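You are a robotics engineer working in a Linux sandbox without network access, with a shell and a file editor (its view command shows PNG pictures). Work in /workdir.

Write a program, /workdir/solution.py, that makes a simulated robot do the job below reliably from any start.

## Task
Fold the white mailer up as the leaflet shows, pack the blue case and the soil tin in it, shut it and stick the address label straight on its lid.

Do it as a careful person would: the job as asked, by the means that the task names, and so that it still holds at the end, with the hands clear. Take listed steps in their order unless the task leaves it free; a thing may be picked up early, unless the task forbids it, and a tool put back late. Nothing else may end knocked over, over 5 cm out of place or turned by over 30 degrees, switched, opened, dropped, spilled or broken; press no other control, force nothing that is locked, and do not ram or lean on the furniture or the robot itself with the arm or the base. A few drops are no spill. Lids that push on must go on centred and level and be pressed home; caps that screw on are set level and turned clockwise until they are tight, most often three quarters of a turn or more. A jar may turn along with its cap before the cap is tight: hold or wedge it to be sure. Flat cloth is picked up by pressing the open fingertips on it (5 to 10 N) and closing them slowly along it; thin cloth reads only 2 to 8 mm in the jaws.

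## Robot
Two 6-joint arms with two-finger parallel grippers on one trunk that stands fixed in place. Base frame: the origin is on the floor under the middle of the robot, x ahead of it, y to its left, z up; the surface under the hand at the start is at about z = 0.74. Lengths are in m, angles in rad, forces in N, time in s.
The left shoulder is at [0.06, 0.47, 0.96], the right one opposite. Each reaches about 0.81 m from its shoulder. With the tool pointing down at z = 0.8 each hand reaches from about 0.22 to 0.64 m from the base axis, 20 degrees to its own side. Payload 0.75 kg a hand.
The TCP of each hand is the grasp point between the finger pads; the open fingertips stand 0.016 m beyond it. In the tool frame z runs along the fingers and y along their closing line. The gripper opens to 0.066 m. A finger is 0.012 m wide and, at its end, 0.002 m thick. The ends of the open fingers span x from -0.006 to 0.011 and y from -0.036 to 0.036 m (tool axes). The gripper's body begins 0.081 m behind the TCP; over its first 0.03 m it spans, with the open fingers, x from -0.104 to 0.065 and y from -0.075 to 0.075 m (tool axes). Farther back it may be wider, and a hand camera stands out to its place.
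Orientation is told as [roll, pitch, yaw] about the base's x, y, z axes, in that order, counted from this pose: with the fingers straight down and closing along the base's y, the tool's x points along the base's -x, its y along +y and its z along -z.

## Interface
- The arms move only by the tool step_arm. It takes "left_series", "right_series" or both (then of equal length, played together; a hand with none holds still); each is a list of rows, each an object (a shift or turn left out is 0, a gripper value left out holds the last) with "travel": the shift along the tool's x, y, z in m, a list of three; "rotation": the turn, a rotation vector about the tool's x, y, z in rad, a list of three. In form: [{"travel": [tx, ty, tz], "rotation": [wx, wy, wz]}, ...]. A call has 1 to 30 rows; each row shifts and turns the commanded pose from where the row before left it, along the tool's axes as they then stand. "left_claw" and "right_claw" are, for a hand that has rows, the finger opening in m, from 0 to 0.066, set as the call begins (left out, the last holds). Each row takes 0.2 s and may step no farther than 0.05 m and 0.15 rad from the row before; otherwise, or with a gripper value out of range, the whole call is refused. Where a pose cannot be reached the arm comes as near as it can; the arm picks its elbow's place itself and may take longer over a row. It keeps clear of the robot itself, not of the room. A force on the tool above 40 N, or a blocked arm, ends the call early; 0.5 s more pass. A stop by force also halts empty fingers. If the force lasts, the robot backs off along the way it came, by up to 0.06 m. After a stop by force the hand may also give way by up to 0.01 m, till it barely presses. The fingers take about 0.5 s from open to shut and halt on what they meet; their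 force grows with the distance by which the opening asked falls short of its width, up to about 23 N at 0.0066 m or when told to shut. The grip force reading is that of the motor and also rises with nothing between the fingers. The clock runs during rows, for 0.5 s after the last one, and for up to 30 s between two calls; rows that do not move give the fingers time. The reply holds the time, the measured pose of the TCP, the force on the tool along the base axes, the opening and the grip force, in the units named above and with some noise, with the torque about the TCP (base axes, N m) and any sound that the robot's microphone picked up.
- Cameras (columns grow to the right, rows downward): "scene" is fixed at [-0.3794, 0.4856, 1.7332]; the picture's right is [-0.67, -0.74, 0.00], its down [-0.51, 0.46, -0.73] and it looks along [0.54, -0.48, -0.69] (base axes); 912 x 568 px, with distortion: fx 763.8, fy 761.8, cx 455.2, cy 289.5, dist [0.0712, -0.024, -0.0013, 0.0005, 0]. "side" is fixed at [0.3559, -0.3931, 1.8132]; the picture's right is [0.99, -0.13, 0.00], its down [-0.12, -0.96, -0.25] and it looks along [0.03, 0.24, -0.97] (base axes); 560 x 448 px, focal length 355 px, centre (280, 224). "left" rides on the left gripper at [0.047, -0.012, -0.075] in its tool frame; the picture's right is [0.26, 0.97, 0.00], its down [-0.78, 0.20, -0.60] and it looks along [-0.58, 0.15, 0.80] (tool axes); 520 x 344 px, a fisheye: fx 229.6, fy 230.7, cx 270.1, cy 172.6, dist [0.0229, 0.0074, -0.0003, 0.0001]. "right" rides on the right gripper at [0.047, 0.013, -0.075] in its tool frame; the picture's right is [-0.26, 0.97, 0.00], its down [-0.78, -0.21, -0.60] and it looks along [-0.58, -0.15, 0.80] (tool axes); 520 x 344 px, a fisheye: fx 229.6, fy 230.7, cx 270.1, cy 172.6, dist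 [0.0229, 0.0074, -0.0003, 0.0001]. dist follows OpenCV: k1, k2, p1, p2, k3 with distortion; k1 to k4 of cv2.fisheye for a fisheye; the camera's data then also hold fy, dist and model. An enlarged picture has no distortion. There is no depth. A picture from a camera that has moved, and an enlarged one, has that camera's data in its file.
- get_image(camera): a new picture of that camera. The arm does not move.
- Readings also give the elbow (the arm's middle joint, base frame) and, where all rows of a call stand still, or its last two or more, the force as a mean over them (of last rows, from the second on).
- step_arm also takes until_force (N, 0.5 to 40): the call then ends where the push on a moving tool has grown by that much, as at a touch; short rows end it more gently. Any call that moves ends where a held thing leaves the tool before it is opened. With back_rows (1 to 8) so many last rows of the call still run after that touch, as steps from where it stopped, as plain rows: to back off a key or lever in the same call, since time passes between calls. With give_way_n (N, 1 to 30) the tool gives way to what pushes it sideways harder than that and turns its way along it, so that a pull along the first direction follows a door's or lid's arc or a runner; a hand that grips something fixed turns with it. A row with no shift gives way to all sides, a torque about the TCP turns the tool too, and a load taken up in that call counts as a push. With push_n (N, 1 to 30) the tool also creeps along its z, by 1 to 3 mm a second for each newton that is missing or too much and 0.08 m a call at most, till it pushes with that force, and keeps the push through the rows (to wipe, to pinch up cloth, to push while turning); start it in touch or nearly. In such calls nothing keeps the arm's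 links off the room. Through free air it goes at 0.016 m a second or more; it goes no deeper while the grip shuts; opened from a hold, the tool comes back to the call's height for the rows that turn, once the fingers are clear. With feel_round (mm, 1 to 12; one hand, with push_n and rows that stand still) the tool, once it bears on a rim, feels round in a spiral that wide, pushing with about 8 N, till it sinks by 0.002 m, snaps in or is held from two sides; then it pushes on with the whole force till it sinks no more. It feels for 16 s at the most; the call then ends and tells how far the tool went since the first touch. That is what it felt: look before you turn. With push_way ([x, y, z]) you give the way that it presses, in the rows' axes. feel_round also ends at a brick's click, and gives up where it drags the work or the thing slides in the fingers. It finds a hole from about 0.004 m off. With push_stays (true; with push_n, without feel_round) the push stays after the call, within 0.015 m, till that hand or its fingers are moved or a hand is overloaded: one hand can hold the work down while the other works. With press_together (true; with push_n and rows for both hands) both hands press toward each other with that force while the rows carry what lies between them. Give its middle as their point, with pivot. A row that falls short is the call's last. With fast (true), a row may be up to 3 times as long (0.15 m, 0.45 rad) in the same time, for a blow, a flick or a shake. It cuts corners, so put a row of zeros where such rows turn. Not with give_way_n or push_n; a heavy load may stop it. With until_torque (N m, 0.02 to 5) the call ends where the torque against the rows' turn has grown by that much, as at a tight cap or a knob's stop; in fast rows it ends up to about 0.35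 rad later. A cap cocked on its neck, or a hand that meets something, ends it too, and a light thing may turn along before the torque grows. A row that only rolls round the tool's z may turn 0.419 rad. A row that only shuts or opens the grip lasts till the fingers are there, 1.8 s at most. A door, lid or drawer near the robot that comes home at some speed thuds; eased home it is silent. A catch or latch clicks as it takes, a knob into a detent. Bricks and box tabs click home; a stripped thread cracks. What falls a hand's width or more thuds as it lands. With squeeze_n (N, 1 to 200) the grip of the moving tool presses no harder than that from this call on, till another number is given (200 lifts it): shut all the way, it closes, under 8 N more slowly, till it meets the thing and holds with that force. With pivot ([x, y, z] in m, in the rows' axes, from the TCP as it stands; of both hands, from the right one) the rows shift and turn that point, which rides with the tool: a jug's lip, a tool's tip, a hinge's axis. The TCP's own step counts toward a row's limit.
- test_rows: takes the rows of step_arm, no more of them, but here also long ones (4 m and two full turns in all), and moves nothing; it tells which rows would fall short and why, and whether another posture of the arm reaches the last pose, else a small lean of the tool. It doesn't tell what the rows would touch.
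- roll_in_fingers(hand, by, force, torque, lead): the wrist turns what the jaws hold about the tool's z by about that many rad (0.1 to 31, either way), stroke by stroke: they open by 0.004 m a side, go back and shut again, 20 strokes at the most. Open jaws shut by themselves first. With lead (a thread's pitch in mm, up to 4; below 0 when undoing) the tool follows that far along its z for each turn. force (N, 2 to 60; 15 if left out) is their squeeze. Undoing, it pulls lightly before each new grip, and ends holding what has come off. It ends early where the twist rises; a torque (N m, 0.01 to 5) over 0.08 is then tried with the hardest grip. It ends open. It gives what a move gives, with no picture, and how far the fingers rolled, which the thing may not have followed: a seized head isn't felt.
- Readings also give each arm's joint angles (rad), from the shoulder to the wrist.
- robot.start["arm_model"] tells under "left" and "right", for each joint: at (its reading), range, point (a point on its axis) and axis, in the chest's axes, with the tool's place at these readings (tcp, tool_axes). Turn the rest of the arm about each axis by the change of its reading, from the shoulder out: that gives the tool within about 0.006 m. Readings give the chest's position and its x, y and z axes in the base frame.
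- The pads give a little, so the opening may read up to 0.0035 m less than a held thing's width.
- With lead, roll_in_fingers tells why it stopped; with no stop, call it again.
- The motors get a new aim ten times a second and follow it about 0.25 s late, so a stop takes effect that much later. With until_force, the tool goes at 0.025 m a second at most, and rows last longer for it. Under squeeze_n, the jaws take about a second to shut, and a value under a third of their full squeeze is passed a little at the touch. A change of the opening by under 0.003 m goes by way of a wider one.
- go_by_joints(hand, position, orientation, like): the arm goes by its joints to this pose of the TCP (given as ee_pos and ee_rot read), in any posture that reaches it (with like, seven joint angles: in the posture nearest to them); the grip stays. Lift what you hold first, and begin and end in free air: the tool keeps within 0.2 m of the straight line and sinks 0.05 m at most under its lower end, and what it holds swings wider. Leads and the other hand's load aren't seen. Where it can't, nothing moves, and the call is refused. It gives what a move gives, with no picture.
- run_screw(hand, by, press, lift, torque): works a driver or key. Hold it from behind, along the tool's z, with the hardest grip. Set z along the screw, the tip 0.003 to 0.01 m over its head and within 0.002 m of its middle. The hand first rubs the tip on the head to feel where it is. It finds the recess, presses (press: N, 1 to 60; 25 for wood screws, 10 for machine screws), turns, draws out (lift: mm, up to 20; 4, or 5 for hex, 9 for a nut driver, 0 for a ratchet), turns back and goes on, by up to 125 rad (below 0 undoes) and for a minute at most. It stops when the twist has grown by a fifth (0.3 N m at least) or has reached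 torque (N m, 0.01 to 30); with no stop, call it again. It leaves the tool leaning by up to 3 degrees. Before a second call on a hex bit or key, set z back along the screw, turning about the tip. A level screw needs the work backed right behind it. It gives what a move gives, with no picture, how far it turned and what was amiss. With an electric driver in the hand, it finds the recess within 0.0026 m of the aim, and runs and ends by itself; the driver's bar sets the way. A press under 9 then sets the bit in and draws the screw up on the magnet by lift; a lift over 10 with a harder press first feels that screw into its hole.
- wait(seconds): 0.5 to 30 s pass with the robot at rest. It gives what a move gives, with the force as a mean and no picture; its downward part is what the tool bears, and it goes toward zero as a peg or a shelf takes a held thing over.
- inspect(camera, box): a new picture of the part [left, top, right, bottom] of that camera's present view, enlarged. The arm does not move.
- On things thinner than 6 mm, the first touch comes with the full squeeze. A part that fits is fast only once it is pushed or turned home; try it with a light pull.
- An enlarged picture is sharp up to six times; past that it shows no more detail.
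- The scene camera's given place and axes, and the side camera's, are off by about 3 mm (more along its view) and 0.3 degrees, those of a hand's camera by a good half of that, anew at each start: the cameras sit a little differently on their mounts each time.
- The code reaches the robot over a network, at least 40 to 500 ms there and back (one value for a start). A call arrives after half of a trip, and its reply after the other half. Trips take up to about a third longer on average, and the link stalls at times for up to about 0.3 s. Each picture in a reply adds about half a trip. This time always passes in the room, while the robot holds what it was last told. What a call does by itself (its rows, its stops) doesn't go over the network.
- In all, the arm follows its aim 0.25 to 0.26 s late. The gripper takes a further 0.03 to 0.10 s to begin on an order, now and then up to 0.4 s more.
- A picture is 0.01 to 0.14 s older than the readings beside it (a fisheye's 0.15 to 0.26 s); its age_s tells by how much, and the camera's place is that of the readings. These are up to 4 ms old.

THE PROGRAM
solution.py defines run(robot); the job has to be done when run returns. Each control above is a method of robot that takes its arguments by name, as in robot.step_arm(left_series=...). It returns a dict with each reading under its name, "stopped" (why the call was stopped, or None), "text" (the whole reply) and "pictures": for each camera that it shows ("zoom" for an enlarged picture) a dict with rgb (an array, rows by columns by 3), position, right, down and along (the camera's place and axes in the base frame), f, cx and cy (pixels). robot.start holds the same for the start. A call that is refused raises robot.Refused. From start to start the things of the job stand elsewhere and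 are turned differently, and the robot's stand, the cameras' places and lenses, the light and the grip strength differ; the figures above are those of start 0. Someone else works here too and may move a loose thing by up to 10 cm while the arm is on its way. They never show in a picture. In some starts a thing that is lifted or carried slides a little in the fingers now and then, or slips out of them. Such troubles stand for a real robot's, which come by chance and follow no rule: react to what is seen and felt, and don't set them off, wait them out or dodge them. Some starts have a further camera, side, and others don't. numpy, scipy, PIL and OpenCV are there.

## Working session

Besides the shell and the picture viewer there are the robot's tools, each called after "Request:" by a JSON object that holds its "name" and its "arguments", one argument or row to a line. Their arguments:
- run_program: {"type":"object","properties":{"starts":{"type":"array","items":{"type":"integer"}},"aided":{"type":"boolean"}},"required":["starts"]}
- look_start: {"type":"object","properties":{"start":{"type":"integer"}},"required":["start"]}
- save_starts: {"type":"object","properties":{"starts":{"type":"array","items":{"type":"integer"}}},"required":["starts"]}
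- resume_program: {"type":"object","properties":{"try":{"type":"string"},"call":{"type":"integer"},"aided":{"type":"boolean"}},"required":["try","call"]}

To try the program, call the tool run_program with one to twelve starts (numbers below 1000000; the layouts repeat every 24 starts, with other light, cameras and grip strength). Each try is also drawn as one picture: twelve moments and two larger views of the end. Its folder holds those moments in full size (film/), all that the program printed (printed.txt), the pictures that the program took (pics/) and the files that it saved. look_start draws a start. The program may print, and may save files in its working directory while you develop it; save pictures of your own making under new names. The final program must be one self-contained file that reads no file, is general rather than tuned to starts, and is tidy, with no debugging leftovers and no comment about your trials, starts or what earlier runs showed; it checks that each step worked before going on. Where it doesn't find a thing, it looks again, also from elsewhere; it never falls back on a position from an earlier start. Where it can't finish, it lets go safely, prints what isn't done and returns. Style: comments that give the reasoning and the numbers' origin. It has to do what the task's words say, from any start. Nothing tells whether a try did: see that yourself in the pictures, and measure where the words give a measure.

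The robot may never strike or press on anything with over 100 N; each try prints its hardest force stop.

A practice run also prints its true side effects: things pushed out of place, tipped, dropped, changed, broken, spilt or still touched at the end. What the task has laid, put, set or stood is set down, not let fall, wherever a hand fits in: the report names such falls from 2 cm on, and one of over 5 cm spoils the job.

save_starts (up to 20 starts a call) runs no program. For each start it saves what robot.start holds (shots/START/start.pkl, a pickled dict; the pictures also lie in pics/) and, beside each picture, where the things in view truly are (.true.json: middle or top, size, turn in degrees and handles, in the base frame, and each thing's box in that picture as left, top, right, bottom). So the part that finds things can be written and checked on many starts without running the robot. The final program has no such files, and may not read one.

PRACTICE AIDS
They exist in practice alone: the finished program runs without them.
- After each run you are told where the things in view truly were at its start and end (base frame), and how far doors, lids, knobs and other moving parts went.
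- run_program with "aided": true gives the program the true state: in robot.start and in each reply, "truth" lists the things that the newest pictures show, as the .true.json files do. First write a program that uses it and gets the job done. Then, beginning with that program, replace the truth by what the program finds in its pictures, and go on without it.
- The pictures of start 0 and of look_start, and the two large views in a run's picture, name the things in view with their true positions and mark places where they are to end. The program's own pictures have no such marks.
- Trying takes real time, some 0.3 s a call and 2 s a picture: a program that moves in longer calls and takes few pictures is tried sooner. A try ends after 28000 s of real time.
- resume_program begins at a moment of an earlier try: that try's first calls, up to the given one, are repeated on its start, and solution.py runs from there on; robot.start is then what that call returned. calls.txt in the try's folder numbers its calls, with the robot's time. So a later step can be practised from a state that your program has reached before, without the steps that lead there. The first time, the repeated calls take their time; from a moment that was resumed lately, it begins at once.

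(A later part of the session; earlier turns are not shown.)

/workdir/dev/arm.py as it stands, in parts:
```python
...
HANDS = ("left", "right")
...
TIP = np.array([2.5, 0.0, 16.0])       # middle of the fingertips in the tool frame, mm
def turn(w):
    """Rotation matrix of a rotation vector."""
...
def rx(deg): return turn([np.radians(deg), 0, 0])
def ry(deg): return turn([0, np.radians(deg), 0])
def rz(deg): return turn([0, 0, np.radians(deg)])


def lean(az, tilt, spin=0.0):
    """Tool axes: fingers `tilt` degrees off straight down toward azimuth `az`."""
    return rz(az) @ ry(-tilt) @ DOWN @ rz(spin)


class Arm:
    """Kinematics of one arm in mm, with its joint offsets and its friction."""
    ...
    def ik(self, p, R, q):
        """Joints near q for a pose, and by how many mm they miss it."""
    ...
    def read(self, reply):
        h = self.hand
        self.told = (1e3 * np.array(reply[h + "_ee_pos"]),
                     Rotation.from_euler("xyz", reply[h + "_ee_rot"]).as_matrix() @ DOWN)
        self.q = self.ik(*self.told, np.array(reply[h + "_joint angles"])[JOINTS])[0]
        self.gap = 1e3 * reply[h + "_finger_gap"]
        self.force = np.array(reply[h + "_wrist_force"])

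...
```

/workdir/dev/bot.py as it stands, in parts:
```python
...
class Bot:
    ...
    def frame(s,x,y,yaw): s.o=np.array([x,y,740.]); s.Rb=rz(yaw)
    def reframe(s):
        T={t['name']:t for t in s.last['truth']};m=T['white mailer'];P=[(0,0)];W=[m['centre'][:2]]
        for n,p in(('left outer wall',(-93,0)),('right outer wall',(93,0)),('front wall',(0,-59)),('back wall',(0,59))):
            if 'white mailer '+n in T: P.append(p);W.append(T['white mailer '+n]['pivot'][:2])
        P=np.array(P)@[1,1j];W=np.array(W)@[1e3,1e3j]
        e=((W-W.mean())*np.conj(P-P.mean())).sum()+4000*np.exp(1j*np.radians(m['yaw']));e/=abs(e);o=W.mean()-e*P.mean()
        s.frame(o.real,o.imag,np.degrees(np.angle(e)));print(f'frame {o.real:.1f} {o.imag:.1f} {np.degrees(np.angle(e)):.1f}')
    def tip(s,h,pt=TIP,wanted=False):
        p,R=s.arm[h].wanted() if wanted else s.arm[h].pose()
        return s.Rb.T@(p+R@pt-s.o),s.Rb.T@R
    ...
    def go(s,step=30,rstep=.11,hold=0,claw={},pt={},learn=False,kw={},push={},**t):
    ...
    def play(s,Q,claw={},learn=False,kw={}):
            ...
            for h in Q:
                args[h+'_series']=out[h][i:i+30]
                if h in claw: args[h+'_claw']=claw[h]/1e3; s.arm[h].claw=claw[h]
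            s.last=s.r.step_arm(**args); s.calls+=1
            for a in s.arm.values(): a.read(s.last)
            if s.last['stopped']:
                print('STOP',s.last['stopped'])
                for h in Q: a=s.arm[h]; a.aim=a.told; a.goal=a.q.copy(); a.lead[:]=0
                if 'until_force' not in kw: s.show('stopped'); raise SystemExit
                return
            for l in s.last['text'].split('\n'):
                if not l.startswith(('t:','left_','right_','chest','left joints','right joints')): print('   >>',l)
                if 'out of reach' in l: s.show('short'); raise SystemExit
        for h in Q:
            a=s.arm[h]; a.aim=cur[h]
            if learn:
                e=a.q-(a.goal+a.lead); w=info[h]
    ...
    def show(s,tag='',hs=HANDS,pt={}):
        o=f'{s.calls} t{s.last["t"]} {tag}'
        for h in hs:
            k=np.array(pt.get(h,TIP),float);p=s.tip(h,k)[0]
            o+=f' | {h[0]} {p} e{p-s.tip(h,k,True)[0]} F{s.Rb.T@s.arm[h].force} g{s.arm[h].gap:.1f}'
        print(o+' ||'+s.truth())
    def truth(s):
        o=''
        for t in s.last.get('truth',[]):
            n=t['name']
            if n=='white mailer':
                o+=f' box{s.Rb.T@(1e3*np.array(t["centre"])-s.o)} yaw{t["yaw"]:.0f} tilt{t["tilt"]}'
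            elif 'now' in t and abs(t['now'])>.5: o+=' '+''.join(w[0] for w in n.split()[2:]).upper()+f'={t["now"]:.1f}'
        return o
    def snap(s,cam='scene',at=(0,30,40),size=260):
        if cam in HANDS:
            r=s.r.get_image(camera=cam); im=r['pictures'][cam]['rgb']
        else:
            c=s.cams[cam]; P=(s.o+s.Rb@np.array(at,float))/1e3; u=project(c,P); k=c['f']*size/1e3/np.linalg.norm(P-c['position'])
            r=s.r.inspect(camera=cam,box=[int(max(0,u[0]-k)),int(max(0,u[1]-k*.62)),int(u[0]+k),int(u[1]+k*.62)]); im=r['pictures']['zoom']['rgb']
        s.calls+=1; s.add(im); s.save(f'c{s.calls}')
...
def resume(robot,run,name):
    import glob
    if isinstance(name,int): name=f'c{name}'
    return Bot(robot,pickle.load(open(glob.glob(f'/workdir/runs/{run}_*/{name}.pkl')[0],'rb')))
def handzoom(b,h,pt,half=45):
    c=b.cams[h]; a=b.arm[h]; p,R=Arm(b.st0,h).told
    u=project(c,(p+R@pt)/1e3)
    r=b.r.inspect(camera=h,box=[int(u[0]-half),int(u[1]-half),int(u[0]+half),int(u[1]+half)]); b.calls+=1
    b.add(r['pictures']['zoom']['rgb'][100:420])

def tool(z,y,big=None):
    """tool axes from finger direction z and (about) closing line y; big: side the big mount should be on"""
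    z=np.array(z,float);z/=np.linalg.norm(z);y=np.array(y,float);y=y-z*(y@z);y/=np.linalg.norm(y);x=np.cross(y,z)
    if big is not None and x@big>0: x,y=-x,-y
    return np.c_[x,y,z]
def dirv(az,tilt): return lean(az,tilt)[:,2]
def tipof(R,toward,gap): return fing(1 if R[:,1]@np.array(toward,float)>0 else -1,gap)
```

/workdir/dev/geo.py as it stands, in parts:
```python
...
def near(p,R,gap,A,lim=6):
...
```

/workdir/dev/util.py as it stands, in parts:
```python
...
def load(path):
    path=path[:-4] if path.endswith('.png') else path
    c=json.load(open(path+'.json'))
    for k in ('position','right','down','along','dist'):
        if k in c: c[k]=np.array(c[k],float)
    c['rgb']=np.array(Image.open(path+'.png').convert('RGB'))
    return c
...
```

Request:
{"name": "resume_program", "arguments": {
  "try": "023_start14",
  "call": 20,
  "aided": true
}}

```text
start 14: the program ran to its end; ended at 65 s after 20 calls; force stops 0; side effects: post box left roll is still touched; post box left inner is still touched; picture: runs/024_start14/film.png
truly, at the start (base frame, m): white mailer middle [0.324, 0.005, 0.741], turned -89.0 degrees; blue case middle [0.468, -0.297, 0.757], turned 19.0 degrees; white mailer inside top [0.328, 0.005, 0.743], turned -89.0 degrees; soil tin middle [0.494, -0.37, 0.757], turned 19.0 degrees; address label middle [0.312, 0.359, 0.815], turned -76.0 degrees; white mailer left outer wall middle [0.322, 0.127, 0.741], turned to -0.0 degrees (shut 90.0, open 0.0); white mailer left back ear middle [0.409, 0.122, 0.741], turned to 0.0 degrees (shut 90.0, open 0.0); white mailer back wall middle [0.412, 0.006, 0.741], turned to -0.0 degrees (shut 90.0, open 0.0); white mailer left wall top middle [0.322, 0.16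, 0.741], turned to 0.0 degrees (shut 90.0, open 0.0); white mailer left front ear middle [0.235, 0.12, 0.741], turned to -0.0 degrees (shut 90.0, open 0.0); white mailer front wall middle [0.236, 0.003, 0.741], turned to 0.0 degrees (shut 90.0, open 0.0); white mailer left inner wall middle [0.321, 0.191, 0.741], turned to 0.0 degrees (shut 90.0, open 0.0); white mailer left lid wing middle [0.498, 0.111, 0.741], turned to 0.0 degrees (shut 90.0, open 0.0); white mailer lid middle [0.498, 0.007, 0.741], turned to -0.0 degrees (shut 90.0, open 0.0); white mailer right outer wall middle [0.325, -0.118, 0.741], turned to -0.0 degrees (shut 90.0, open 0.0); white mailer right back ear middle [0.412, -0.11, 0.741], turned to 0.0 degrees (shut 90.0, open 0.0)
truly, at the end (base frame, m): white mailer middle [0.362, 0.001, 0.742], turned -89.0 degrees; blue case middle [0.468, -0.297, 0.757], turned 19.0 degrees; white mailer inside top [0.366, 0.001, 0.743], turned -89.0 degrees; soil tin middle [0.494, -0.37, 0.757], turned 19.0 degrees; address label middle [0.312, 0.359, 0.815], turned -76.0 degrees; white mailer left inner wall middle [0.357, 0.183, 0.757], turned to 24.5 degrees (shut 90.0, open 0.0); white mailer left wall top middle [0.358, 0.156, 0.742], turned to 6.8 degrees (shut 90.0, open 0.0); white mailer left outer wall middle [0.359, 0.123, 0.741], turned to -0.1 degrees (shut 90.0, open 0.0); white mailer left back ear middle [0.445, 0.119, 0.742], turned to 0.1 degrees (shut 90.0, open 0.0); white mailer left front ear middle [0.272, 0.115, 0.746], turned to -0.0 degrees (shut 90.0, open 0.0); white mailer right inner wall middle [0.366, -0.186, 0.745], turned to 7.3 degrees (shut 90.0, open 0.0); white mailer right wall top middle [0.366, -0.154, 0.742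], turned to 0.0 degrees (shut 90.0, open 0.0); white mailer right outer wall middle [0.365, -0.122, 0.741], turned to -0.0 degrees (shut 90.0, open 0.0); white mailer right back ear middle [0.451, -0.113, 0.742], turned to 0.0 degrees (shut 90.0, open 0.0); white mailer left lid wing middle [0.535, 0.108, 0.742], turned to 0.1 degrees (shut 90.0, open 0.0); label feeder middle [0.352, 0.368, 0.777], turned -76.0 degrees
truly, parts that move: white mailer left outer wall turns from 90 (shut) to 0 (open) degrees: -0 at the start, -0.1 to 0.3 on the way, -0.1 at the end; white mailer left back ear turns from 90 (shut) to 0 (open) degrees: 0 at the start, 0 to 0.1 on the way, 0.1 at the end; white mailer back wall turns from 90 (shut) to 0 (open) degrees: -0 at the start, -0 to -0 on the way, -0 at the end; white mailer left wall top turns from 90 (shut) to 0 (open) degrees: 0 at the start, -0.1 to 6.8 on the way, 6.8 at the end; white mailer left front ear turns from 90 (shut) to 0 (open) degrees: -0 at the start, -0 to -0 on the way, -0 at the end; white mailer front wall turns from 90 (shut) to 0 (open) degrees: 0 at the start, 0 to 31.8 on the way, 9.5 at the end; white mailer left inner wall turns from 90 (shut) to 0 (open) degrees: 0 at the start, 0 to 24.5 on the way, 24.5 at the end; white mailer left lid wing turns from 90 (shut) to 0 (open) degrees: 0 at the start, 0 to 0.1 on the way, 0.1 at the end
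20 over in [-152.3   -0.4    8.5] edge [-220.2   -0.6    5.6] g 66.0 F 0.9  box[0. 0. 2.] yaw-89 tilt0 RIW=7.3
22 7 4 in [-153.8   -0.9    8.2] edge [-221.3   -1.1   -0. ] g 66.0 F 11.0  box[0. 0. 2.] yaw-89 tilt0 RIW=7.3
24 7 10 in [-154.6   -1.     7.7] edge [-222.2   -0.7   -0.3] g 66.0 F 19.4  box[0. 0. 2.] yaw-89 tilt0 RIW=7.3
26 -2 4 in [-153.7   -1.     3. ] edge [-221.2   -0.9    5.6] g 65.5 F 9.1  box[0. 0. 2.] yaw-89 tilt0 RIW=7.3
28 -2 10 in [-153.7   -1.     2.6] edge [-220.9   -0.9    4.9] g 65.3 F 17.2  box[0. 0. 1.] yaw-89 tilt0 RIW=7.3
30 2 8 in [-155.4   -2.5    2.7] edge [-223.2   -1.9    0.3] g 65.8 F 12.4  box[0. 0. 2.] yaw-89 tilt0 RIW=7.3
32 3 8 in [-155.5   -2.2    2.8] edge [-223.4   -1.9   -0.4] g 66.0 F 13.4  box[0. 0. 2.] yaw-89 tilt0 RIW=7.3
34 4 8 in [-155.6   -2.4    4.1] edge [-223.4   -2.3   -0.2] g 66.0 F 15.7  box[0. 0. 2.] yaw-89 tilt0 RIW=7.3
36 down in [-153.7   -2.     2.9] edge [-221.4   -1.6   -0.5] g 65.8 F 15.7  box[0. 0. 2.] yaw-89 tilt0 RIW=7.3
37 shut in [-157.5   -0.5    2.7] edge [-215.8   -0.2   -0.1] g 56.4 F 14.8  box[-0.9  1.   2. ] yaw-89 tilt0 RIW=7.3
38 3 in [-157.    -0.3    2.6] edge [-215.4   -0.2    2.8] g 56.4 F 14.2  box[0.1 2.  1. ] yaw-89 tilt0 LIW=3.4 RIW=7.3
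39 8 in [-156.6   -0.4    2.7] edge [-214.8   -0.4    8.1] g 56.4 F 13.2  box[0.1 2.  2. ] yaw-89 tilt0 LIW=8.0 LWT=0.7 RIW=7.3
40 30 in [-156.3   -0.3    3.1] edge [-207.5   -0.4   29.4] g 55.6 F 13.4  box[0.1 3.  2. ] yaw-89 tilt0 LIW=24.3 LWT=6.8 RIW=7.3
```

```bash
cd /workdir; sed -i "s/def reframe(s):/def reframe(s,say=True):/; s/;print(f'frame {o.real:.1f} {o.imag:.1f} {np.degrees(np.angle(e)):.1f}')/\n        if say: print(f'frame {o.real:.1f} {o.imag:.1f} {np.degrees(np.angle(e)):.1f}')/" dev/bot.py
cat >> dev/bot.py <<'E'
X,Y,Z=np.eye(3)
def ang(b,name):
    v=[t['now'] for t in b.last['truth'] if t['name']=='white mailer '+name]
    return v[0] if v else np.nan
E
cat > solution.py <<'E'
from sys import path; path.insert(0,'/workdir/dev')
from bot import *
def run(robot):
    b=resume(robot,'023',20);h='left';out=-X;ax=np.cross(out,Z)
    for mode,F in(('pos',5),('pos',10),('sq4',5),('sq4',10),('sq7',10),('10>3',10)):
      o=''
      for t in(1.2,2,2.6,3.2,4):
        b.reframe(False);p=np.array([-216,0,0])-out*62.5+2.8*Z
        R0=turn(-ax*np.radians(t))@tool(-Z,out,Y);hi={h:tipof(R0,-out,66)}
        b.go(left=[(p+8*Z,R0),p+3*Z],pt=hi,push={h:(0,0,0)},claw={h:66},kw={'squeeze_n':200})
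        b.go(left=p,pt=hi,step=2,push={h:(0,0,-F)},hold=1)
        hi={h:tipof(R0,-out,58)}
        if mode=='pos': b.go(left=p,pt=hi,step=2,claw={h:54},hold=2)
        else: b.go(left=p,pt=hi,step=2,claw={h:45},hold=5,kw={'squeeze_n':{'sq4':4,'sq7':7,'10>3':10}[mode]})
        g=b.arm[h].gap;R=b.tip(h)[1];e=b.tip(h,tipof(R,out,g))[0]
        b.go(left=(p,turn(ax*np.radians(11))@R0),pt=hi,rstep=.1,kw={'squeeze_n':3} if mode=='10>3' else {})
        o+=f' | t{t} x{e[0]:.1f} z{e[2]:.1f} g{g:.1f}>{b.arm[h].gap:.1f} a{ang(b,"left inner wall"):.0f}'
        b.go(left=(p+2*Z,R0),pt=hi,rstep=.1,push={h:(0,0,0)})
      print(mode,F,o)
E
```

```text
(no output)
```

Request:
{"name": "resume_program", "arguments": {
  "try": "023_start14",
  "call": 20,
  "aided": true
}}

```text
start 14: the program ran to its end; ended at 117 s after 60 calls; force stops 0; side effects: none; picture: runs/025_start14/film.png
truly, at the start (base frame, m): white mailer middle [0.324, 0.005, 0.741], turned -89.0 degrees; blue case middle [0.468, -0.297, 0.757], turned 19.0 degrees; white mailer inside top [0.328, 0.005, 0.743], turned -89.0 degrees; soil tin middle [0.494, -0.37, 0.757], turned 19.0 degrees; address label middle [0.312, 0.359, 0.815], turned -76.0 degrees; white mailer left outer wall middle [0.322, 0.127, 0.741], turned to -0.0 degrees (shut 90.0, open 0.0); white mailer left back ear middle [0.409, 0.122, 0.741], turned to 0.0 degrees (shut 90.0, open 0.0); white mailer back wall middle [0.412, 0.006, 0.741], turned to -0.0 degrees (shut 90.0, open 0.0); white mailer left wall top middle [0.322, 0.16, 0.741], turned to 0.0 degrees (shut 90.0, open 0.0); white mailer left front ear middle [0.235, 0.12, 0.741], turned to -0.0 degrees (shut 90.0, open 0.0); white mailer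 front wall middle [0.236, 0.003, 0.741], turned to 0.0 degrees (shut 90.0, open 0.0); white mailer left inner wall middle [0.321, 0.191, 0.741], turned to 0.0 degrees (shut 90.0, open 0.0); white mailer left lid wing middle [0.498, 0.111, 0.741], turned to 0.0 degrees (shut 90.0, open 0.0); white mailer lid middle [0.498, 0.007, 0.741], turned to -0.0 degrees (shut 90.0, open 0.0); white mailer right outer wall middle [0.325, -0.118, 0.741], turned to -0.0 degrees (shut 90.0, open 0.0); white mailer right back ear middle [0.412, -0.11, 0.741], turned to 0.0 degrees (shut 90.0, open 0.0)
truly, at the end (base frame, m): white mailer middle [0.378, -0.055, 0.742], turned -89.0 degrees; blue case middle [0.468, -0.297, 0.757], turned 19.0 degrees; white mailer inside top [0.382, -0.055, 0.743], turned -89.0 degrees; address label middle [0.312, 0.359, 0.815], turned -76.0 degrees; white mailer left inner wall middle [0.377, 0.132, 0.742], turned to 0.8 degrees (shut 90.0, open 0.0); white mailer left wall top middle [0.377, 0.1, 0.742], turned to 0.1 degrees (shut 90.0, open 0.0); white mailer left outer wall middle [0.377, 0.068, 0.742], turned to -0.0 degrees (shut 90.0, open 0.0); white mailer left back ear middle [0.464, 0.062, 0.742], turned to 0.1 degrees (shut 90.0, open 0.0); white mailer left front ear middle [0.291, 0.06, 0.746], turned to 0.0 degrees (shut 90.0, open 0.0); white mailer right inner wall middle [0.38, -0.241, 0.745], turned to 7.4 degrees (shut 90.0, open 0.0); white mailer right wall top middle [0.38, -0.21, 0.742], turned to -0.0 degrees (shut 90.0, open 0.0); white mailer right outer wall middle [0.38, -0.177, 0.742], turned to 0.0 degrees (shut 90.0, open 0.0); white mailer right back ear middle [0.466, -0.17, 0.742], turned to 0.0 degrees (shut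 90.0, open 0.0); white mailer right front ear middle [0.293, -0.172, 0.746], turned to 0.1 degrees (shut 90.0, open 0.0); white mailer left lid wing middle [0.553, 0.05, 0.742], turned to 0.1 degrees (shut 90.0, open 0.0); outgoing samples board middle [0.484, -0.342, 0.744], turned 19.0 degrees
truly, parts that move: white mailer left outer wall turns from 90 (shut) to 0 (open) degrees: -0 at the start, -0.2 to 0.1 on the way, -0 at the end; white mailer left back ear turns from 90 (shut) to 0 (open) degrees: 0 at the start, 0 to 0.1 on the way, 0.1 at the end; white mailer back wall turns from 90 (shut) to 0 (open) degrees: -0 at the start, -0 to -0 on the way, -0 at the end; white mailer left wall top turns from 90 (shut) to 0 (open) degrees: 0 at the start, -0.5 to 4.8 on the way, 0.1 at the end; white mailer left front ear turns from 90 (shut) to 0 (open) degrees: -0 at the start, -0 to -0 on the way, 0 at the end; white mailer front wall turns from 90 (shut) to 0 (open) degrees: 0 at the start, 0 to 0 on the way, 0 at the end; white mailer left inner wall turns from 90 (shut) to 0 (open) degrees: 0 at the start, 0 to 10.6 on the way, 0.8 at the end; white mailer left lid wing turns from 90 (shut) to 0 (open) degrees: 0 at the start, 0 to 0.1 on the way, 0.1 at the end
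pos 5  | t1.2 x-214.9 z1.8 g55.9>53.3 a1 | t2 x-214.8 z1.2 g56.7>56.4 a9 | t2.6 x-213.8 z0.0 g55.9>55.4 a8 | t3.2 x-215.1 z0.0 g55.6>55.4 a8 | t4 x-218.9 z-0.4 g55.6>53.8 a0
pos 10  | t1.2 x-215.6 z2.0 g57.7>57.5 a10 | t2 x-215.7 z0.9 g58.2>58.0 a10 | t2.6 x-216.4 z0.5 g59.3>59.3 a9 | t3.2 x-216.9 z0.3 g56.2>55.9 a11 | t4 x-218.2 z-0.3 g53.8>53.0 a1
STOP stopped in row 2 (left hand): the held thing left the tool; the commanded pose is now the measured one
80 t116.7 stopped | l [-186.8    3.7    4.3] e[0. 0. 0.] F[-2.  -1.7 -0.1] g57.7 | r [165.   28.4 131.1] e[-0.4  4.9  1.1] F[ 0.9 -0.6 -0.2] g66.0 || box[ 2. -0.  2.] yaw-89 tilt0 LIW=0.8 RIW=7.4
```

```bash
cd /workdir
python3 - <<'E'
s=open('/workdir/dev/bot.py').read()
s=s.replace("""                if 'until_force' not in kw: s.show""","""                if 'held thing' in s.last['stopped']:
                    import re; k=int(re.search(r'row (\\d+)',s.last['stopped'])[1])+i
                    k=min(int(k*len(next(iter(Q.values())))/n),len(next(iter(Q.values())))-1)
                    return s.play({h:L[k:] for h,L in Q.items()},claw,learn,kw)
                if 'until_force' not in kw: s.show""")
s+='''
def pinch(b,h,at,out,angle,big,release=True,shut=53):
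    out=np.array(out,float);ax=np.cross(out,Z);H=[h]
    R0=turn(-ax*np.radians(2.4))@tool(-Z,out,big)
    hi={h:tipof(R0,-out,66)};p=np.array(at,float)-out*62.5+(3.7 if h=='right' else 2.8)*Z
    b.go(**{h:[(p+40*Z,R0)]},claw={h:66},pt=hi,push={h:(0,0,0)})
    b.go(**{h:p+4*Z},pt=hi,step=12)
    b.go(**{h:p},pt=hi,step=2,push={h:(0,0,-11)},hold=1)
    hi={h:tipof(R0,-out,57)}
    b.go(**{h:p},pt=hi,step=2,claw={h:shut},hold=2)
    R1=turn(ax*np.radians(angle))@R0
    b.go(**{h:(p,R1)},pt=hi,rstep=.1); b.show('up',H,hi)
    if release: unpinch(b,h)
def unpinch(b,h):
    p,R=b.tip(h,TIP,True)
    b.go(**{h:p+3*Z},push={h:(0,0,0)},claw={h:min(66,b.arm[h].gap+8)},hold=1)
    b.go(**{h:p+3*Z-40*R[:,2]+10*Z},step=15)
def wall(th,r,off=0,x=0): return np.array([x,59,1.5])+rx(th)@[0,r,-off]
'''
open('/workdir/dev/bot.py','w').write(s)
E
cat > solution.py <<'E'
from sys import path; path.insert(0,'/workdir/dev')
from bot import *
def strad(th,beta=32):
    n=rx(th)@Z;up=rx(th)@Y;b_=np.radians(beta)
    return tool(-(np.cos(b_)*X+np.sin(b_)*up),n,big=up)
def run(robot):
    b=resume(robot,'023',20)
    pinch(b,'left',(-216,0,0),-X,32,Y); b.reframe()
    pinch(b,'left',(-107,114.5,0),Y,55,X,release=False); b.reframe()
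    th=ang(b,'back wall')
    if not th>35: return
    R=strad(th);p=wall(th,42,0,76)
    b.go(right=[(p-110*R[:,2]+20*Z,R),p-90*R[:,2]],claw={'right':40})
    b.go(right=p,step=20); b.show('in',['right'])
    b.go(right=p,claw={'right':0},hold=2); b.show('grip',['right'])
    b.snap(size=200)
    unpinch(b,'left'); b.show('off',['right'])
    b.go(left=((-170,-60,130),lean(20,25)))
    for t0,t1 in((th,90),(90,125)):
        b.go(right=[(wall(t,42,0,76),strad(t)) for t in np.linspace(t0,t1,6)[1:]],push={'right':(0,0,-3)}); b.show(str(t1),['right'])
    b.snap(size=200);b.snap('side',size=200)
E
```

```text
(no output)
```

Request:
{"name": "resume_program", "arguments": {
  "try": "023_start14",
  "call": 20,
  "aided": true
}}

```text
start 14: the program ran to its end; ended at 61 s after 12 calls; force stops 0; side effects: post box left side is still touched; picture: runs/026_start14/film.png
truly, at the start (base frame, m): white mailer middle [0.324, 0.005, 0.741], turned -89.0 degrees; blue case middle [0.468, -0.297, 0.757], turned 19.0 degrees; white mailer inside top [0.328, 0.005, 0.743], turned -89.0 degrees; soil tin middle [0.494, -0.37, 0.757], turned 19.0 degrees; address label middle [0.312, 0.359, 0.815], turned -76.0 degrees; white mailer left outer wall middle [0.322, 0.127, 0.741], turned to -0.0 degrees (shut 90.0, open 0.0); white mailer left back ear middle [0.409, 0.122, 0.741], turned to 0.0 degrees (shut 90.0, open 0.0); white mailer back wall middle [0.412, 0.006, 0.741], turned to -0.0 degrees (shut 90.0, open 0.0); white mailer left wall top middle [0.322, 0.16, 0.741], turned to 0.0 degrees (shut 90.0, open 0.0); white mailer left front ear middle [0.235, 0.12, 0.741], turned to -0.0 degrees (shut 90.0, open 0.0); white mailer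 front wall middle [0.236, 0.003, 0.741], turned to 0.0 degrees (shut 90.0, open 0.0); white mailer left inner wall middle [0.321, 0.191, 0.741], turned to 0.0 degrees (shut 90.0, open 0.0); white mailer left lid wing middle [0.498, 0.111, 0.741], turned to 0.0 degrees (shut 90.0, open 0.0); white mailer lid middle [0.498, 0.007, 0.741], turned to -0.0 degrees (shut 90.0, open 0.0); white mailer right outer wall middle [0.325, -0.118, 0.741], turned to -0.0 degrees (shut 90.0, open 0.0); white mailer right back ear middle [0.412, -0.11, 0.741], turned to 0.0 degrees (shut 90.0, open 0.0)
truly, at the end (base frame, m): white mailer middle [0.362, -0.004, 0.742], turned -88.0 degrees; blue case middle [0.468, -0.297, 0.757], turned 19.0 degrees; white mailer inside top [0.366, -0.004, 0.743], turned -88.0 degrees; address label middle [0.312, 0.359, 0.815], turned -76.0 degrees; white mailer left back ear middle [0.444, 0.116, 0.742], turned to 0.1 degrees (shut 90.0, open 0.0); white mailer left outer wall middle [0.357, 0.119, 0.741], turned to -0.0 degrees (shut 90.0, open 0.0); white mailer left wall top middle [0.356, 0.151, 0.741], turned to 0.1 degrees (shut 90.0, open 0.0); white mailer left inner wall middle [0.355, 0.183, 0.745], turned to 7.4 degrees (shut 90.0, open 0.0); white mailer back wall middle [0.45, 0.0, 0.742], turned to 0.2 degrees (shut 90.0, open 0.0); white mailer left lid wing middle [0.534, 0.107, 0.742], turned to 0.1 degrees (shut 90.0, open 0.0); white mailer right inner wall middle [0.37, -0.19, 0.745], turned to 7.3 degrees (shut 90.0, open 0.0); white mailer left front ear middle [0.271, 0.109, 0.746], turned to 0.0 degrees (shut 90.0, open 0.0); white mailer lid middle [0.537, 0.003, 0.742], turned to -0.2 degrees (shut 90.0, open 0.0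); white mailer right wall top middle [0.369, -0.158, 0.742], turned to 0.0 degrees (shut 90.0, open 0.0); white mailer right outer wall middle [0.367, -0.126, 0.742], turned to -0.0 degrees (shut 90.0, open 0.0); white mailer front wall middle [0.275, -0.007, 0.746], turned to 9.5 degrees (shut 90.0, open 0.0)
truly, parts that move: white mailer left outer wall turns from 90 (shut) to 0 (open) degrees: -0 at the start, -0.2 to 0.1 on the way, -0 at the end; white mailer left back ear turns from 90 (shut) to 0 (open) degrees: 0 at the start, 0 to 0.9 on the way, 0.1 at the end; white mailer back wall turns from 90 (shut) to 0 (open) degrees: -0 at the start, -0 to 0.5 on the way, 0.2 at the end; white mailer left wall top turns from 90 (shut) to 0 (open) degrees: 0 at the start, 0 to 5.8 on the way, 0.1 at the end; white mailer left front ear turns from 90 (shut) to 0 (open) degrees: -0 at the start, -0 to -0 on the way, 0 at the end; white mailer front wall turns from 90 (shut) to 0 (open) degrees: 0 at the start, 0 to 9.5 on the way, 9.5 at the end; white mailer left inner wall turns from 90 (shut) to 0 (open) degrees: 0 at the start, 0 to 28 on the way, 7.4 at the end; white mailer left lid wing turns from 90 (shut) to 0 (open) degrees: 0 at the start, 0 to 0.1 on the way, 0.1 at the end
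25 t48.2 up | l [-155.7   -1.4    2.6] e[-2.2 -1.4 -0.2] F[-6.3 -3.7 17.3] g56.2 || box[0.1 1.  2. ] yaw-89 tilt0 LIW=28.0 LWT=5.8 RIW=7.3 FW=9.5
frame 362.0 -4.0 -88.9
32 t61.3 up | l [-106.6   51.7    1. ] e[ 0.4 -0.3 -1.8] F[ 4.4  4.4 11.2] g50.7 || box[0. 0. 2.] yaw-88 tilt0 LIW=7.4 RIW=7.3 FW=9.5
frame 362.0 -3.6 -87.6
```

```bash
cd /workdir; cat >> dev/bot.py <<'E'
def both(b,h,out,tag):
    g=b.arm[h].gap;R=b.tip(h)[1]
    print(b.calls,tag,'in',b.tip(h,tipof(R,-out,g))[0],'edge',b.tip(h,tipof(R,out,g))[0],'g',round(g,1),'F',b.arm[h].force[2],b.truth())
E
cat > solution.py <<'E'
from sys import path; path.insert(0,'/workdir/dev')
from bot import *
def run(robot):
    b=resume(robot,'026',30);h='left';out=Y;ax=X
    both(b,h,out,'down')
    R0=b.tip(h,TIP,True)[1];p=b.tip(h,tipof(R0,-out,66),True)[0]
    handzoom(b,h,tipof(R0,out,66),30)
    hi={h:tipof(R0,-out,57)}
    b.go(left=p,pt=hi,step=2,claw={h:55},hold=2);both(b,h,out,'shut')
    handzoom(b,h,tipof(R0,out,57),30)
    for a in(2,4,7,12):
        b.go(left=(p,turn(ax*np.radians(a))@R0),pt=hi,rstep=.1);both(b,h,out,a)
    handzoom(b,h,tipof(R0,out,57),30)
E
```

```text
(no output)
```

Request:
{"name": "resume_program", "arguments": {
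  "try": "026_start14",
  "call": 30,
  "aided": true
}}

```text
start 14: the program ran to its end; ended at 63 s after 8 calls; force stops 0; side effects: post box left side is still touched; picture: runs/027_start14/film.png
truly, at the start (base frame, m): white mailer middle [0.324, 0.005, 0.741], turned -89.0 degrees; blue case middle [0.468, -0.297, 0.757], turned 19.0 degrees; white mailer inside top [0.328, 0.005, 0.743], turned -89.0 degrees; soil tin middle [0.494, -0.37, 0.757], turned 19.0 degrees; address label middle [0.312, 0.359, 0.815], turned -76.0 degrees; white mailer left outer wall middle [0.322, 0.127, 0.741], turned to -0.0 degrees (shut 90.0, open 0.0); white mailer left back ear middle [0.409, 0.122, 0.741], turned to 0.0 degrees (shut 90.0, open 0.0); white mailer back wall middle [0.412, 0.006, 0.741], turned to -0.0 degrees (shut 90.0, open 0.0); white mailer left wall top middle [0.322, 0.16, 0.741], turned to 0.0 degrees (shut 90.0, open 0.0); white mailer left front ear middle [0.235, 0.12, 0.741], turned to -0.0 degrees (shut 90.0, open 0.0); white mailer front wall middle [0.236, 0.003, 0.741], turned to 0.0 degrees (shut 90.0, open 0.0); white mailer left inner wall middle [0.321, 0.191, 0.741], turned to 0.0 degrees (shut 90.0, open 0.0); white mailer left lid wing middle [0.498, 0.111, 0.741], turned to 0.0 degrees (shut 90.0, open 0.0); white mailer lid middle [0.498, 0.007, 0.741], turned to -0.0 degrees (shut 90.0, open 0.0); white mailer right outer wall middle [0.325, -0.118, 0.741], turned to -0.0 degrees (shut 90.0, open 0.0); white mailer right back ear middle [0.412, -0.11, 0.741], turned to 0.0 degrees (shut 90.0, open 0.0)
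truly, at the end (base frame, m): white mailer middle [0.362, -0.004, 0.742], turned -88.0 degrees; blue case middle [0.468, -0.297, 0.757], turned 19.0 degrees; white mailer inside top [0.366, -0.004, 0.743], turned -88.0 degrees; address label middle [0.312, 0.359, 0.815], turned -76.0 degrees; white mailer left back ear middle [0.445, 0.115, 0.742], turned to 0.0 degrees (shut 90.0, open 0.0); white mailer left outer wall middle [0.359, 0.119, 0.741], turned to 0.0 degrees (shut 90.0, open 0.0); white mailer left lid wing middle [0.535, 0.105, 0.742], turned to 0.1 degrees (shut 90.0, open 0.0); white mailer left wall top middle [0.358, 0.151, 0.741], turned to 0.2 degrees (shut 90.0, open 0.0); white mailer back wall middle [0.451, -0.001, 0.742], turned to 0.2 degrees (shut 90.0, open 0.0); white mailer left inner wall middle [0.357, 0.182, 0.745], turned to 7.5 degrees (shut 90.0, open 0.0); white mailer lid middle [0.537, 0.002, 0.742], turned to -0.2 degrees (shut 90.0, open 0.0); white mailer right inner wall middle [0.368, -0.19, 0.745], turned to 7.3 degrees (shut 90.0, open 0.0); white mailer right wall top middle [0.367, -0.159, 0.742], turned to 0.0 degrees (shut 90.0, open 0.0); white mailer left front ear middle [0.273, 0.109, 0.746], turned to 0.0 degrees (shut 90.0, open 0.0); white mailer right outer wall middle [0.366, -0.126, 0.742], turned to -0.0 degrees (shut 90.0, open 0.0); white mailer right back ear middle [0.453, -0.117, 0.742], turned to 0.0 degrees (shut 90.0, open 0.0)
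truly, parts that move: white mailer left outer wall turns from 90 (shut) to 0 (open) degrees: -0 at the start, -0.2 to 0.1 on the way, 0 at the end; white mailer left back ear turns from 90 (shut) to 0 (open) degrees: 0 at the start, 0 to 6.1 on the way, 0 at the end; white mailer back wall turns from 90 (shut) to 0 (open) degrees: -0 at the start, -0 to 6.2 on the way, 0.2 at the end; white mailer left wall top turns from 90 (shut) to 0 (open) degrees: 0 at the start, 0 to 5.8 on the way, 0.2 at the end; white mailer left front ear turns from 90 (shut) to 0 (open) degrees: -0 at the start, -0 to -0 on the way, 0 at the end; white mailer front wall turns from 90 (shut) to 0 (open) degrees: 0 at the start, 0 to 9.5 on the way, 9.5 at the end; white mailer left inner wall turns from 90 (shut) to 0 (open) degrees: 0 at the start, 0 to 28 on the way, 7.5 at the end; white mailer left lid wing turns from 90 (shut) to 0 (open) degrees: 0 at the start, 0 to 0.1 on the way, 0.1 at the end
30 down in [-107.5   52.     2.4] edge [-107.   117.9   -0.6] g 64.0 F 17.6  box[0. 0. 2.] yaw-89 tilt0 LIW=7.4 RIW=7.3
32 shut in [-108.1   53.5    2.5] edge [-108.3  113.6   -0. ] g 58.2 F 7.7  box[0. 0. 2.] yaw-88 tilt0 LIW=7.5 RIW=7.3
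34 2 in [-108.1   53.4    2.3] edge [-108.2  113.4    1.5] g 58.0 F 10.4  box[0. 0. 2.] yaw-88 tilt0 LBE=1.0 BW=1.9 LIW=7.5 RIW=7.3
35 4 in [-107.8   53.4    2.2] edge [-108.   113.4    3.6] g 58.0 F 10.3  box[0. 0. 2.] yaw-88 tilt0 LBE=4.0 BW=3.5 LIW=7.5 RIW=7.3
36 7 in [-107.9   53.3    2.4] edge [-108.1  113.2    6.8] g 58.0 F 9.5  box[0. 0. 2.] yaw-88 tilt0 LBE=6.1 BW=6.2 LIW=7.5 RIW=7.3
37 12 in [-107.7   53.2    2.6] edge [-108.1  109.4   11.4] g 54.9 F 10.6  box[0. 0. 2.] yaw-88 tilt0 LIW=7.5 RIW=7.3
```

View /workdir/snap.png

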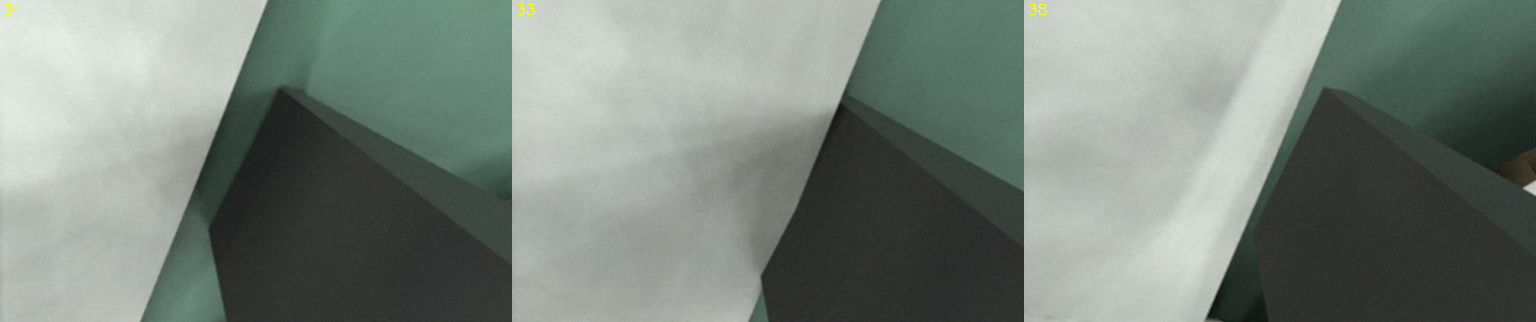

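```bash
cd /workdir; cat > solution.py <<'E'
from sys import path; path.insert(0,'/workdir/dev')
from bot import *
def run(robot):
    b=resume(robot,'026',30);h='left';out=Y;ax=X
    for x,dg,spin in((-107,.8,0),(-107,1.5,0),(-107,2.2,0),(-104,.8,3.5),(-104,1.5,3.5),(-104,2.2,3.5),(-104,3.5,3.5)):
        b.reframe(False);p=np.array([x,114.7,0])-out*62.5+2.6*Z
        R0=rz(spin)@turn(-ax*np.radians(2.4))@tool(-Z,out,X);hi={h:tipof(R0,-out,66)}
        b.go(left=[(p+8*Z,R0),p+3*Z],pt=hi,push={h:(0,0,0)},claw={h:66})
        b.go(left=p,pt=hi,step=2,push={h:(0,0,-11)},hold=1)
        hi={h:tipof(R0,-out,58)}
        b.go(left=p,pt=hi,step=2,claw={h:56},hold=2)
        g=b.arm[h].gap;g0=g+.45*(g-56);c=g0-dg*1.45
        b.go(left=p,pt=hi,step=2,claw={h:c},hold=2)
        g1=b.arm[h].gap;R=b.tip(h)[1];e=b.tip(h,tipof(R,out,g1))[0];o=f'x{x} dg{dg} g{g:.1f} c{c:.1f} g{g1:.1f} F{b.last["left_grip_force"]} e{e}'
        for a in(10,20):
            b.go(left=(p,turn(ax*np.radians(a))@R0),pt=hi,rstep=.1)
            o+=f' | g{b.arm[h].gap:.1f} w{ang(b,"back wall"):.0f} e{ang(b,"left back ear"):.0f}'
        b.go(left=(p,R0),pt=hi,rstep=.14)
        print(o)
E
```

```text
(no output)
```

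Request:
{"name": "resume_program", "arguments": {
  "try": "026_start14",
  "call": 30,
  "aided": true
}}

```text
start 14: the program ran to its end; ended at 118 s after 49 calls; force stops 0; side effects: post box left back ear is still touched; picture: runs/028_start14/film.png
truly, at the start (base frame, m): white mailer middle [0.324, 0.005, 0.741], turned -89.0 degrees; blue case middle [0.468, -0.297, 0.757], turned 19.0 degrees; white mailer inside top [0.328, 0.005, 0.743], turned -89.0 degrees; soil tin middle [0.494, -0.37, 0.757], turned 19.0 degrees; address label middle [0.312, 0.359, 0.815], turned -76.0 degrees; white mailer left outer wall middle [0.322, 0.127, 0.741], turned to -0.0 degrees (shut 90.0, open 0.0); white mailer left back ear middle [0.409, 0.122, 0.741], turned to 0.0 degrees (shut 90.0, open 0.0); white mailer back wall middle [0.412, 0.006, 0.741], turned to -0.0 degrees (shut 90.0, open 0.0); white mailer left wall top middle [0.322, 0.16, 0.741], turned to 0.0 degrees (shut 90.0, open 0.0); white mailer left front ear middle [0.235, 0.12, 0.741], turned to -0.0 degrees (shut 90.0, open 0.0); white mailer front wall middle [0.236, 0.003, 0.741], turned to 0.0 degrees (shut 90.0, open 0.0); white mailer left inner wall middle [0.321, 0.191, 0.741], turned to 0.0 degrees (shut 90.0, open 0.0); white mailer left lid wing middle [0.498, 0.111, 0.741], turned to 0.0 degrees (shut 90.0, open 0.0); white mailer lid middle [0.498, 0.007, 0.741], turned to -0.0 degrees (shut 90.0, open 0.0); white mailer right outer wall middle [0.325, -0.118, 0.741], turned to -0.0 degrees (shut 90.0, open 0.0); white mailer right back ear middle [0.412, -0.11, 0.741], turned to 0.0 degrees (shut 90.0, open 0.0)
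truly, at the end (base frame, m): white mailer middle [0.359, 0.0, 0.742], turned -86.0 degrees; blue case middle [0.468, -0.297, 0.757], turned 19.0 degrees; white mailer inside top [0.363, 0.0, 0.743], turned -86.0 degrees; soil tin middle [0.494, -0.37, 0.757], turned 19.0 degrees; address label middle [0.312, 0.359, 0.815], turned -76.0 degrees; white mailer left back ear middle [0.436, 0.122, 0.741], turned to 0.0 degrees (shut 90.0, open 0.0); white mailer left lid wing middle [0.526, 0.116, 0.742], turned to 0.5 degrees (shut 90.0, open 0.0); white mailer left outer wall middle [0.349, 0.122, 0.742], turned to 0.0 degrees (shut 90.0, open 0.0); white mailer back wall middle [0.446, 0.007, 0.741], turned to -0.1 degrees (shut 90.0, open 0.0); white mailer left wall top middle [0.347, 0.154, 0.742], turned to 0.1 degrees (shut 90.0, open 0.0); white mailer left inner wall middle [0.344, 0.186, 0.745], turned to 7.5 degrees (shut 90.0, open 0.0); white mailer lid middle [0.533, 0.013, 0.741], turned to 0.1 degrees (shut 90.0, open 0.0); white mailer right inner wall middle [0.373, -0.186, 0.745], turned to 7.3 degrees (shut 90.0, open 0.0); white mailer right wall top middle [0.37, -0.155, 0.742], turned to 0.0 degrees (shut 90.0, open 0.0); white mailer left front ear middle [0.264, 0.109, 0.746], turned to -0.0 degrees (shut 90.0, open 0.0); white mailer right outer wall middle [0.368, -0.122, 0.742], turned to -0.0 degrees (shut 90.0, open 0.0)
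truly, parts that move: white mailer left outer wall turns from 90 (shut) to 0 (open) degrees: -0 at the start, -0 to 0.1 on the way, 0 at the end; white mailer left back ear turns from 90 (shut) to 0 (open) degrees: 0 at the start, 0 to 8.9 on the way, 0 at the end; white mailer back wall turns from 90 (shut) to 0 (open) degrees: -0 at the start, -0.2 to 8.6 on the way, -0.1 at the end; white mailer left wall top turns from 90 (shut) to 0 (open) degrees: 0 at the start, 0 to 0.1 on the way, 0.1 at the end; white mailer left front ear turns from 90 (shut) to 0 (open) degrees: -0 at the start, -0 to -0 on the way, -0 at the end; white mailer front wall turns from 90 (shut) to 0 (open) degrees: 0 at the start, 0 to 0 on the way, 0 at the end; white mailer left inner wall turns from 90 (shut) to 0 (open) degrees: 0 at the start, 0 to 7.5 on the way, 7.5 at the end; white mailer left lid wing turns from 90 (shut) to 0 (open) degrees: 0 at the start, 0 to 0.5 on the way, 0.5 at the end
x-107 dg0.8 g58.5 c58.5 g58.8 F0.0 e[-107.7  114.5   -0.3] | g58.5 w0 e1 | g58.0 w0 e1
x-107 dg1.5 g58.5 c57.5 g58.8 F2.6 e[-106.9  114.8   -0.1] | g57.2 w0 e1 | g56.9 w0 e1
x-107 dg2.2 g58.5 c56.4 g58.0 F6.9 e[-107.7  115.2   -0.1] | g57.7 w9 e9 | g54.6 w0 e0
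x-104 dg0.8 g59.3 c59.6 g60.1 F1.5 e[-109.   115.    -0.4] | g59.0 w0 e1 | g58.5 w0 e1
x-104 dg1.5 g56.7 c54.8 g56.4 F4.2 e[-106.8  112.7    0. ] | g54.6 w0 e1 | g54.1 w0 e1
x-104 dg2.2 g56.4 c53.4 g54.1 F0.9 e[-105.7  111.9    2.7] | g53.0 w0 e0 | g52.8 w0 e0
x-104 dg3.5 g56.4 c51.5 g51.7 F1.9 e[-103.8  112.5    2.5] | g50.7 w0 e0 | g50.4 w0 e0
```

```bash
cd /workdir
cat >> dev/bot.py <<'E'
def eargrip(th,phi,beta,r=16,y=30):
    """tip place and tool axes for a grip on the right back ear: wall angle th, ear angle phi, tool beta degrees up the wall"""
    W=rx(th);E=W@ry(-phi);b_=np.radians(beta)
    p=np.array([90,59,1.5])+E@[r,y,0]
    return p,tool(-E@[np.cos(b_),np.sin(b_),0],E@Z,big=E@Y)
E
cat > /tmp/p.py <<'E'
import sys; sys.path.insert(0,'/workdir/dev')
from bot import *
st=pickle.load(open('/workdir/shots/14/start.pkl','rb'));A={h:Arm(st,h) for h in HANDS}
Rb=rz(-90);o=np.array([337,-15,740.])
def chk(tag,h,p,R,pt,gap,ang):
    P=np.array(p)-R@pt;q,m=A[h].ik(o+Rb@P,Rb@R,A[h].q)
    print(tag,'miss',round(m),np.degrees(q).round(),geo.near(P,R,gap,ang));return P,R,gap
if __name__=='__main__':
  for th,phi,beta in((0,42,0),(20,35,10),(45,15,25),(70,0,35),(100,0,40),(125,0,45),(135,0,50)):
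    chk(f'crank{th}','right',*eargrip(th,phi,beta),TIP,3,{'BW':th,'RBE':phi})
  for th in(0,90,110):
    chk('hold','left',(-65,-40,6),lean(40,40),TIP,66,{'BW':th})
  for th in(120,140,165):
    chk('press','left',wall(th,47,3,-40),tool(dirv(0,10)+0*Y,X,Y),TIP,30,{'BW':th})
    chk('press','left',wall(th,47,3,-40),tool(dirv(0,25),X,-Y),TIP,0,{'BW':th})
E
python3 /tmp/p.py
```

```text
crank0 miss 0 [ 28.  42. 103.  81.  42. -41.] fp-RBE 0@-0, fm-RBE -0@-0
crank20 miss 0 [ 27.  42. 107.  92.  45. -68.] rail-table 9, fp-RBE 0@-0, fm-RBE -0@0
crank45 miss 0 [ 23.  47. 101.  86.  59. -93.] rail-table 2, fp-RBE -0@0, fm-RBE 0@-0
crank70 miss 0 [  24.   44.  100.   77.   58. -114.] fp-RBE -0@-0, fm-RBE -0@0
crank100 miss 0 [  31.   34.  118.  103.   38. -157.] fp-RBE -0@-0, fm-RBE 0@-0
crank125 miss 0 [ 41.  33. 129. -26. -38. -36.] fp-RBE 0@-0, fm-RBE -0@0
crank135 miss 37 [  47.   35.  132. -174.   44.  124.] rail-table 7, rail-RIW 4, mount-RLW 4, fp-RBE 0@-0, fp-RLW 5@52, fm-RBE -0@-0, fm-RLW 5@52
hold miss 0 [  65.   33.  120. -142.   15.  154.] fp-floor -1@0, fp-LOW 1@0, fm-FW -1@0
hold miss 0 [  65.   33.  120. -142.   15.  154.] fp-floor -1@0, fp-LOW 1@0, fm-FW -1@0
hold miss 0 [  65.   33.  120. -142.   15.  154.] fp-floor -1@0, fp-LOW 1@0, fm-FW -1@0
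press miss 0 [52. 44. 74.  8. 55. 48.] cam-L -1, cam-TF 1, cam-LLW 2, fp-BW 0@0, fp-L -1@20, fp-LLW 2@40, fm-BW -1@4, fm-L -1@8
press miss 0 [  49.   38.   89.   28.   37. -151.] mount-L -1, mount-TF -1, mount-LLW -1, fp-BW -1@4, fp-L -1@8, fm-BW -0@8, fm-L -1@20, fm-LLW -1@60
press miss 0 [53. 43. 77.  8. 52. 49.] fp-BW -1@4, fp-L 0@8, fm-BW -0@-0, fm-L 2@4
press miss 0 [  50.   38.   91.   29.   34. -152.] fp-BW -1@-0, fp-L 1@4, fm-BW -1@4, fm-L -0@8
press miss 0 [54. 44. 79.  8. 49. 49.] fp-BW -1@0, fp-L 3@4, fm-BW 2@-0, fm-L 5@-0
press miss 0 [  51.   39.   93.   31.   31. -154.] fp-BW -0@0, fp-L 4@0, fm-BW -1@0, fm-L 3@4
```

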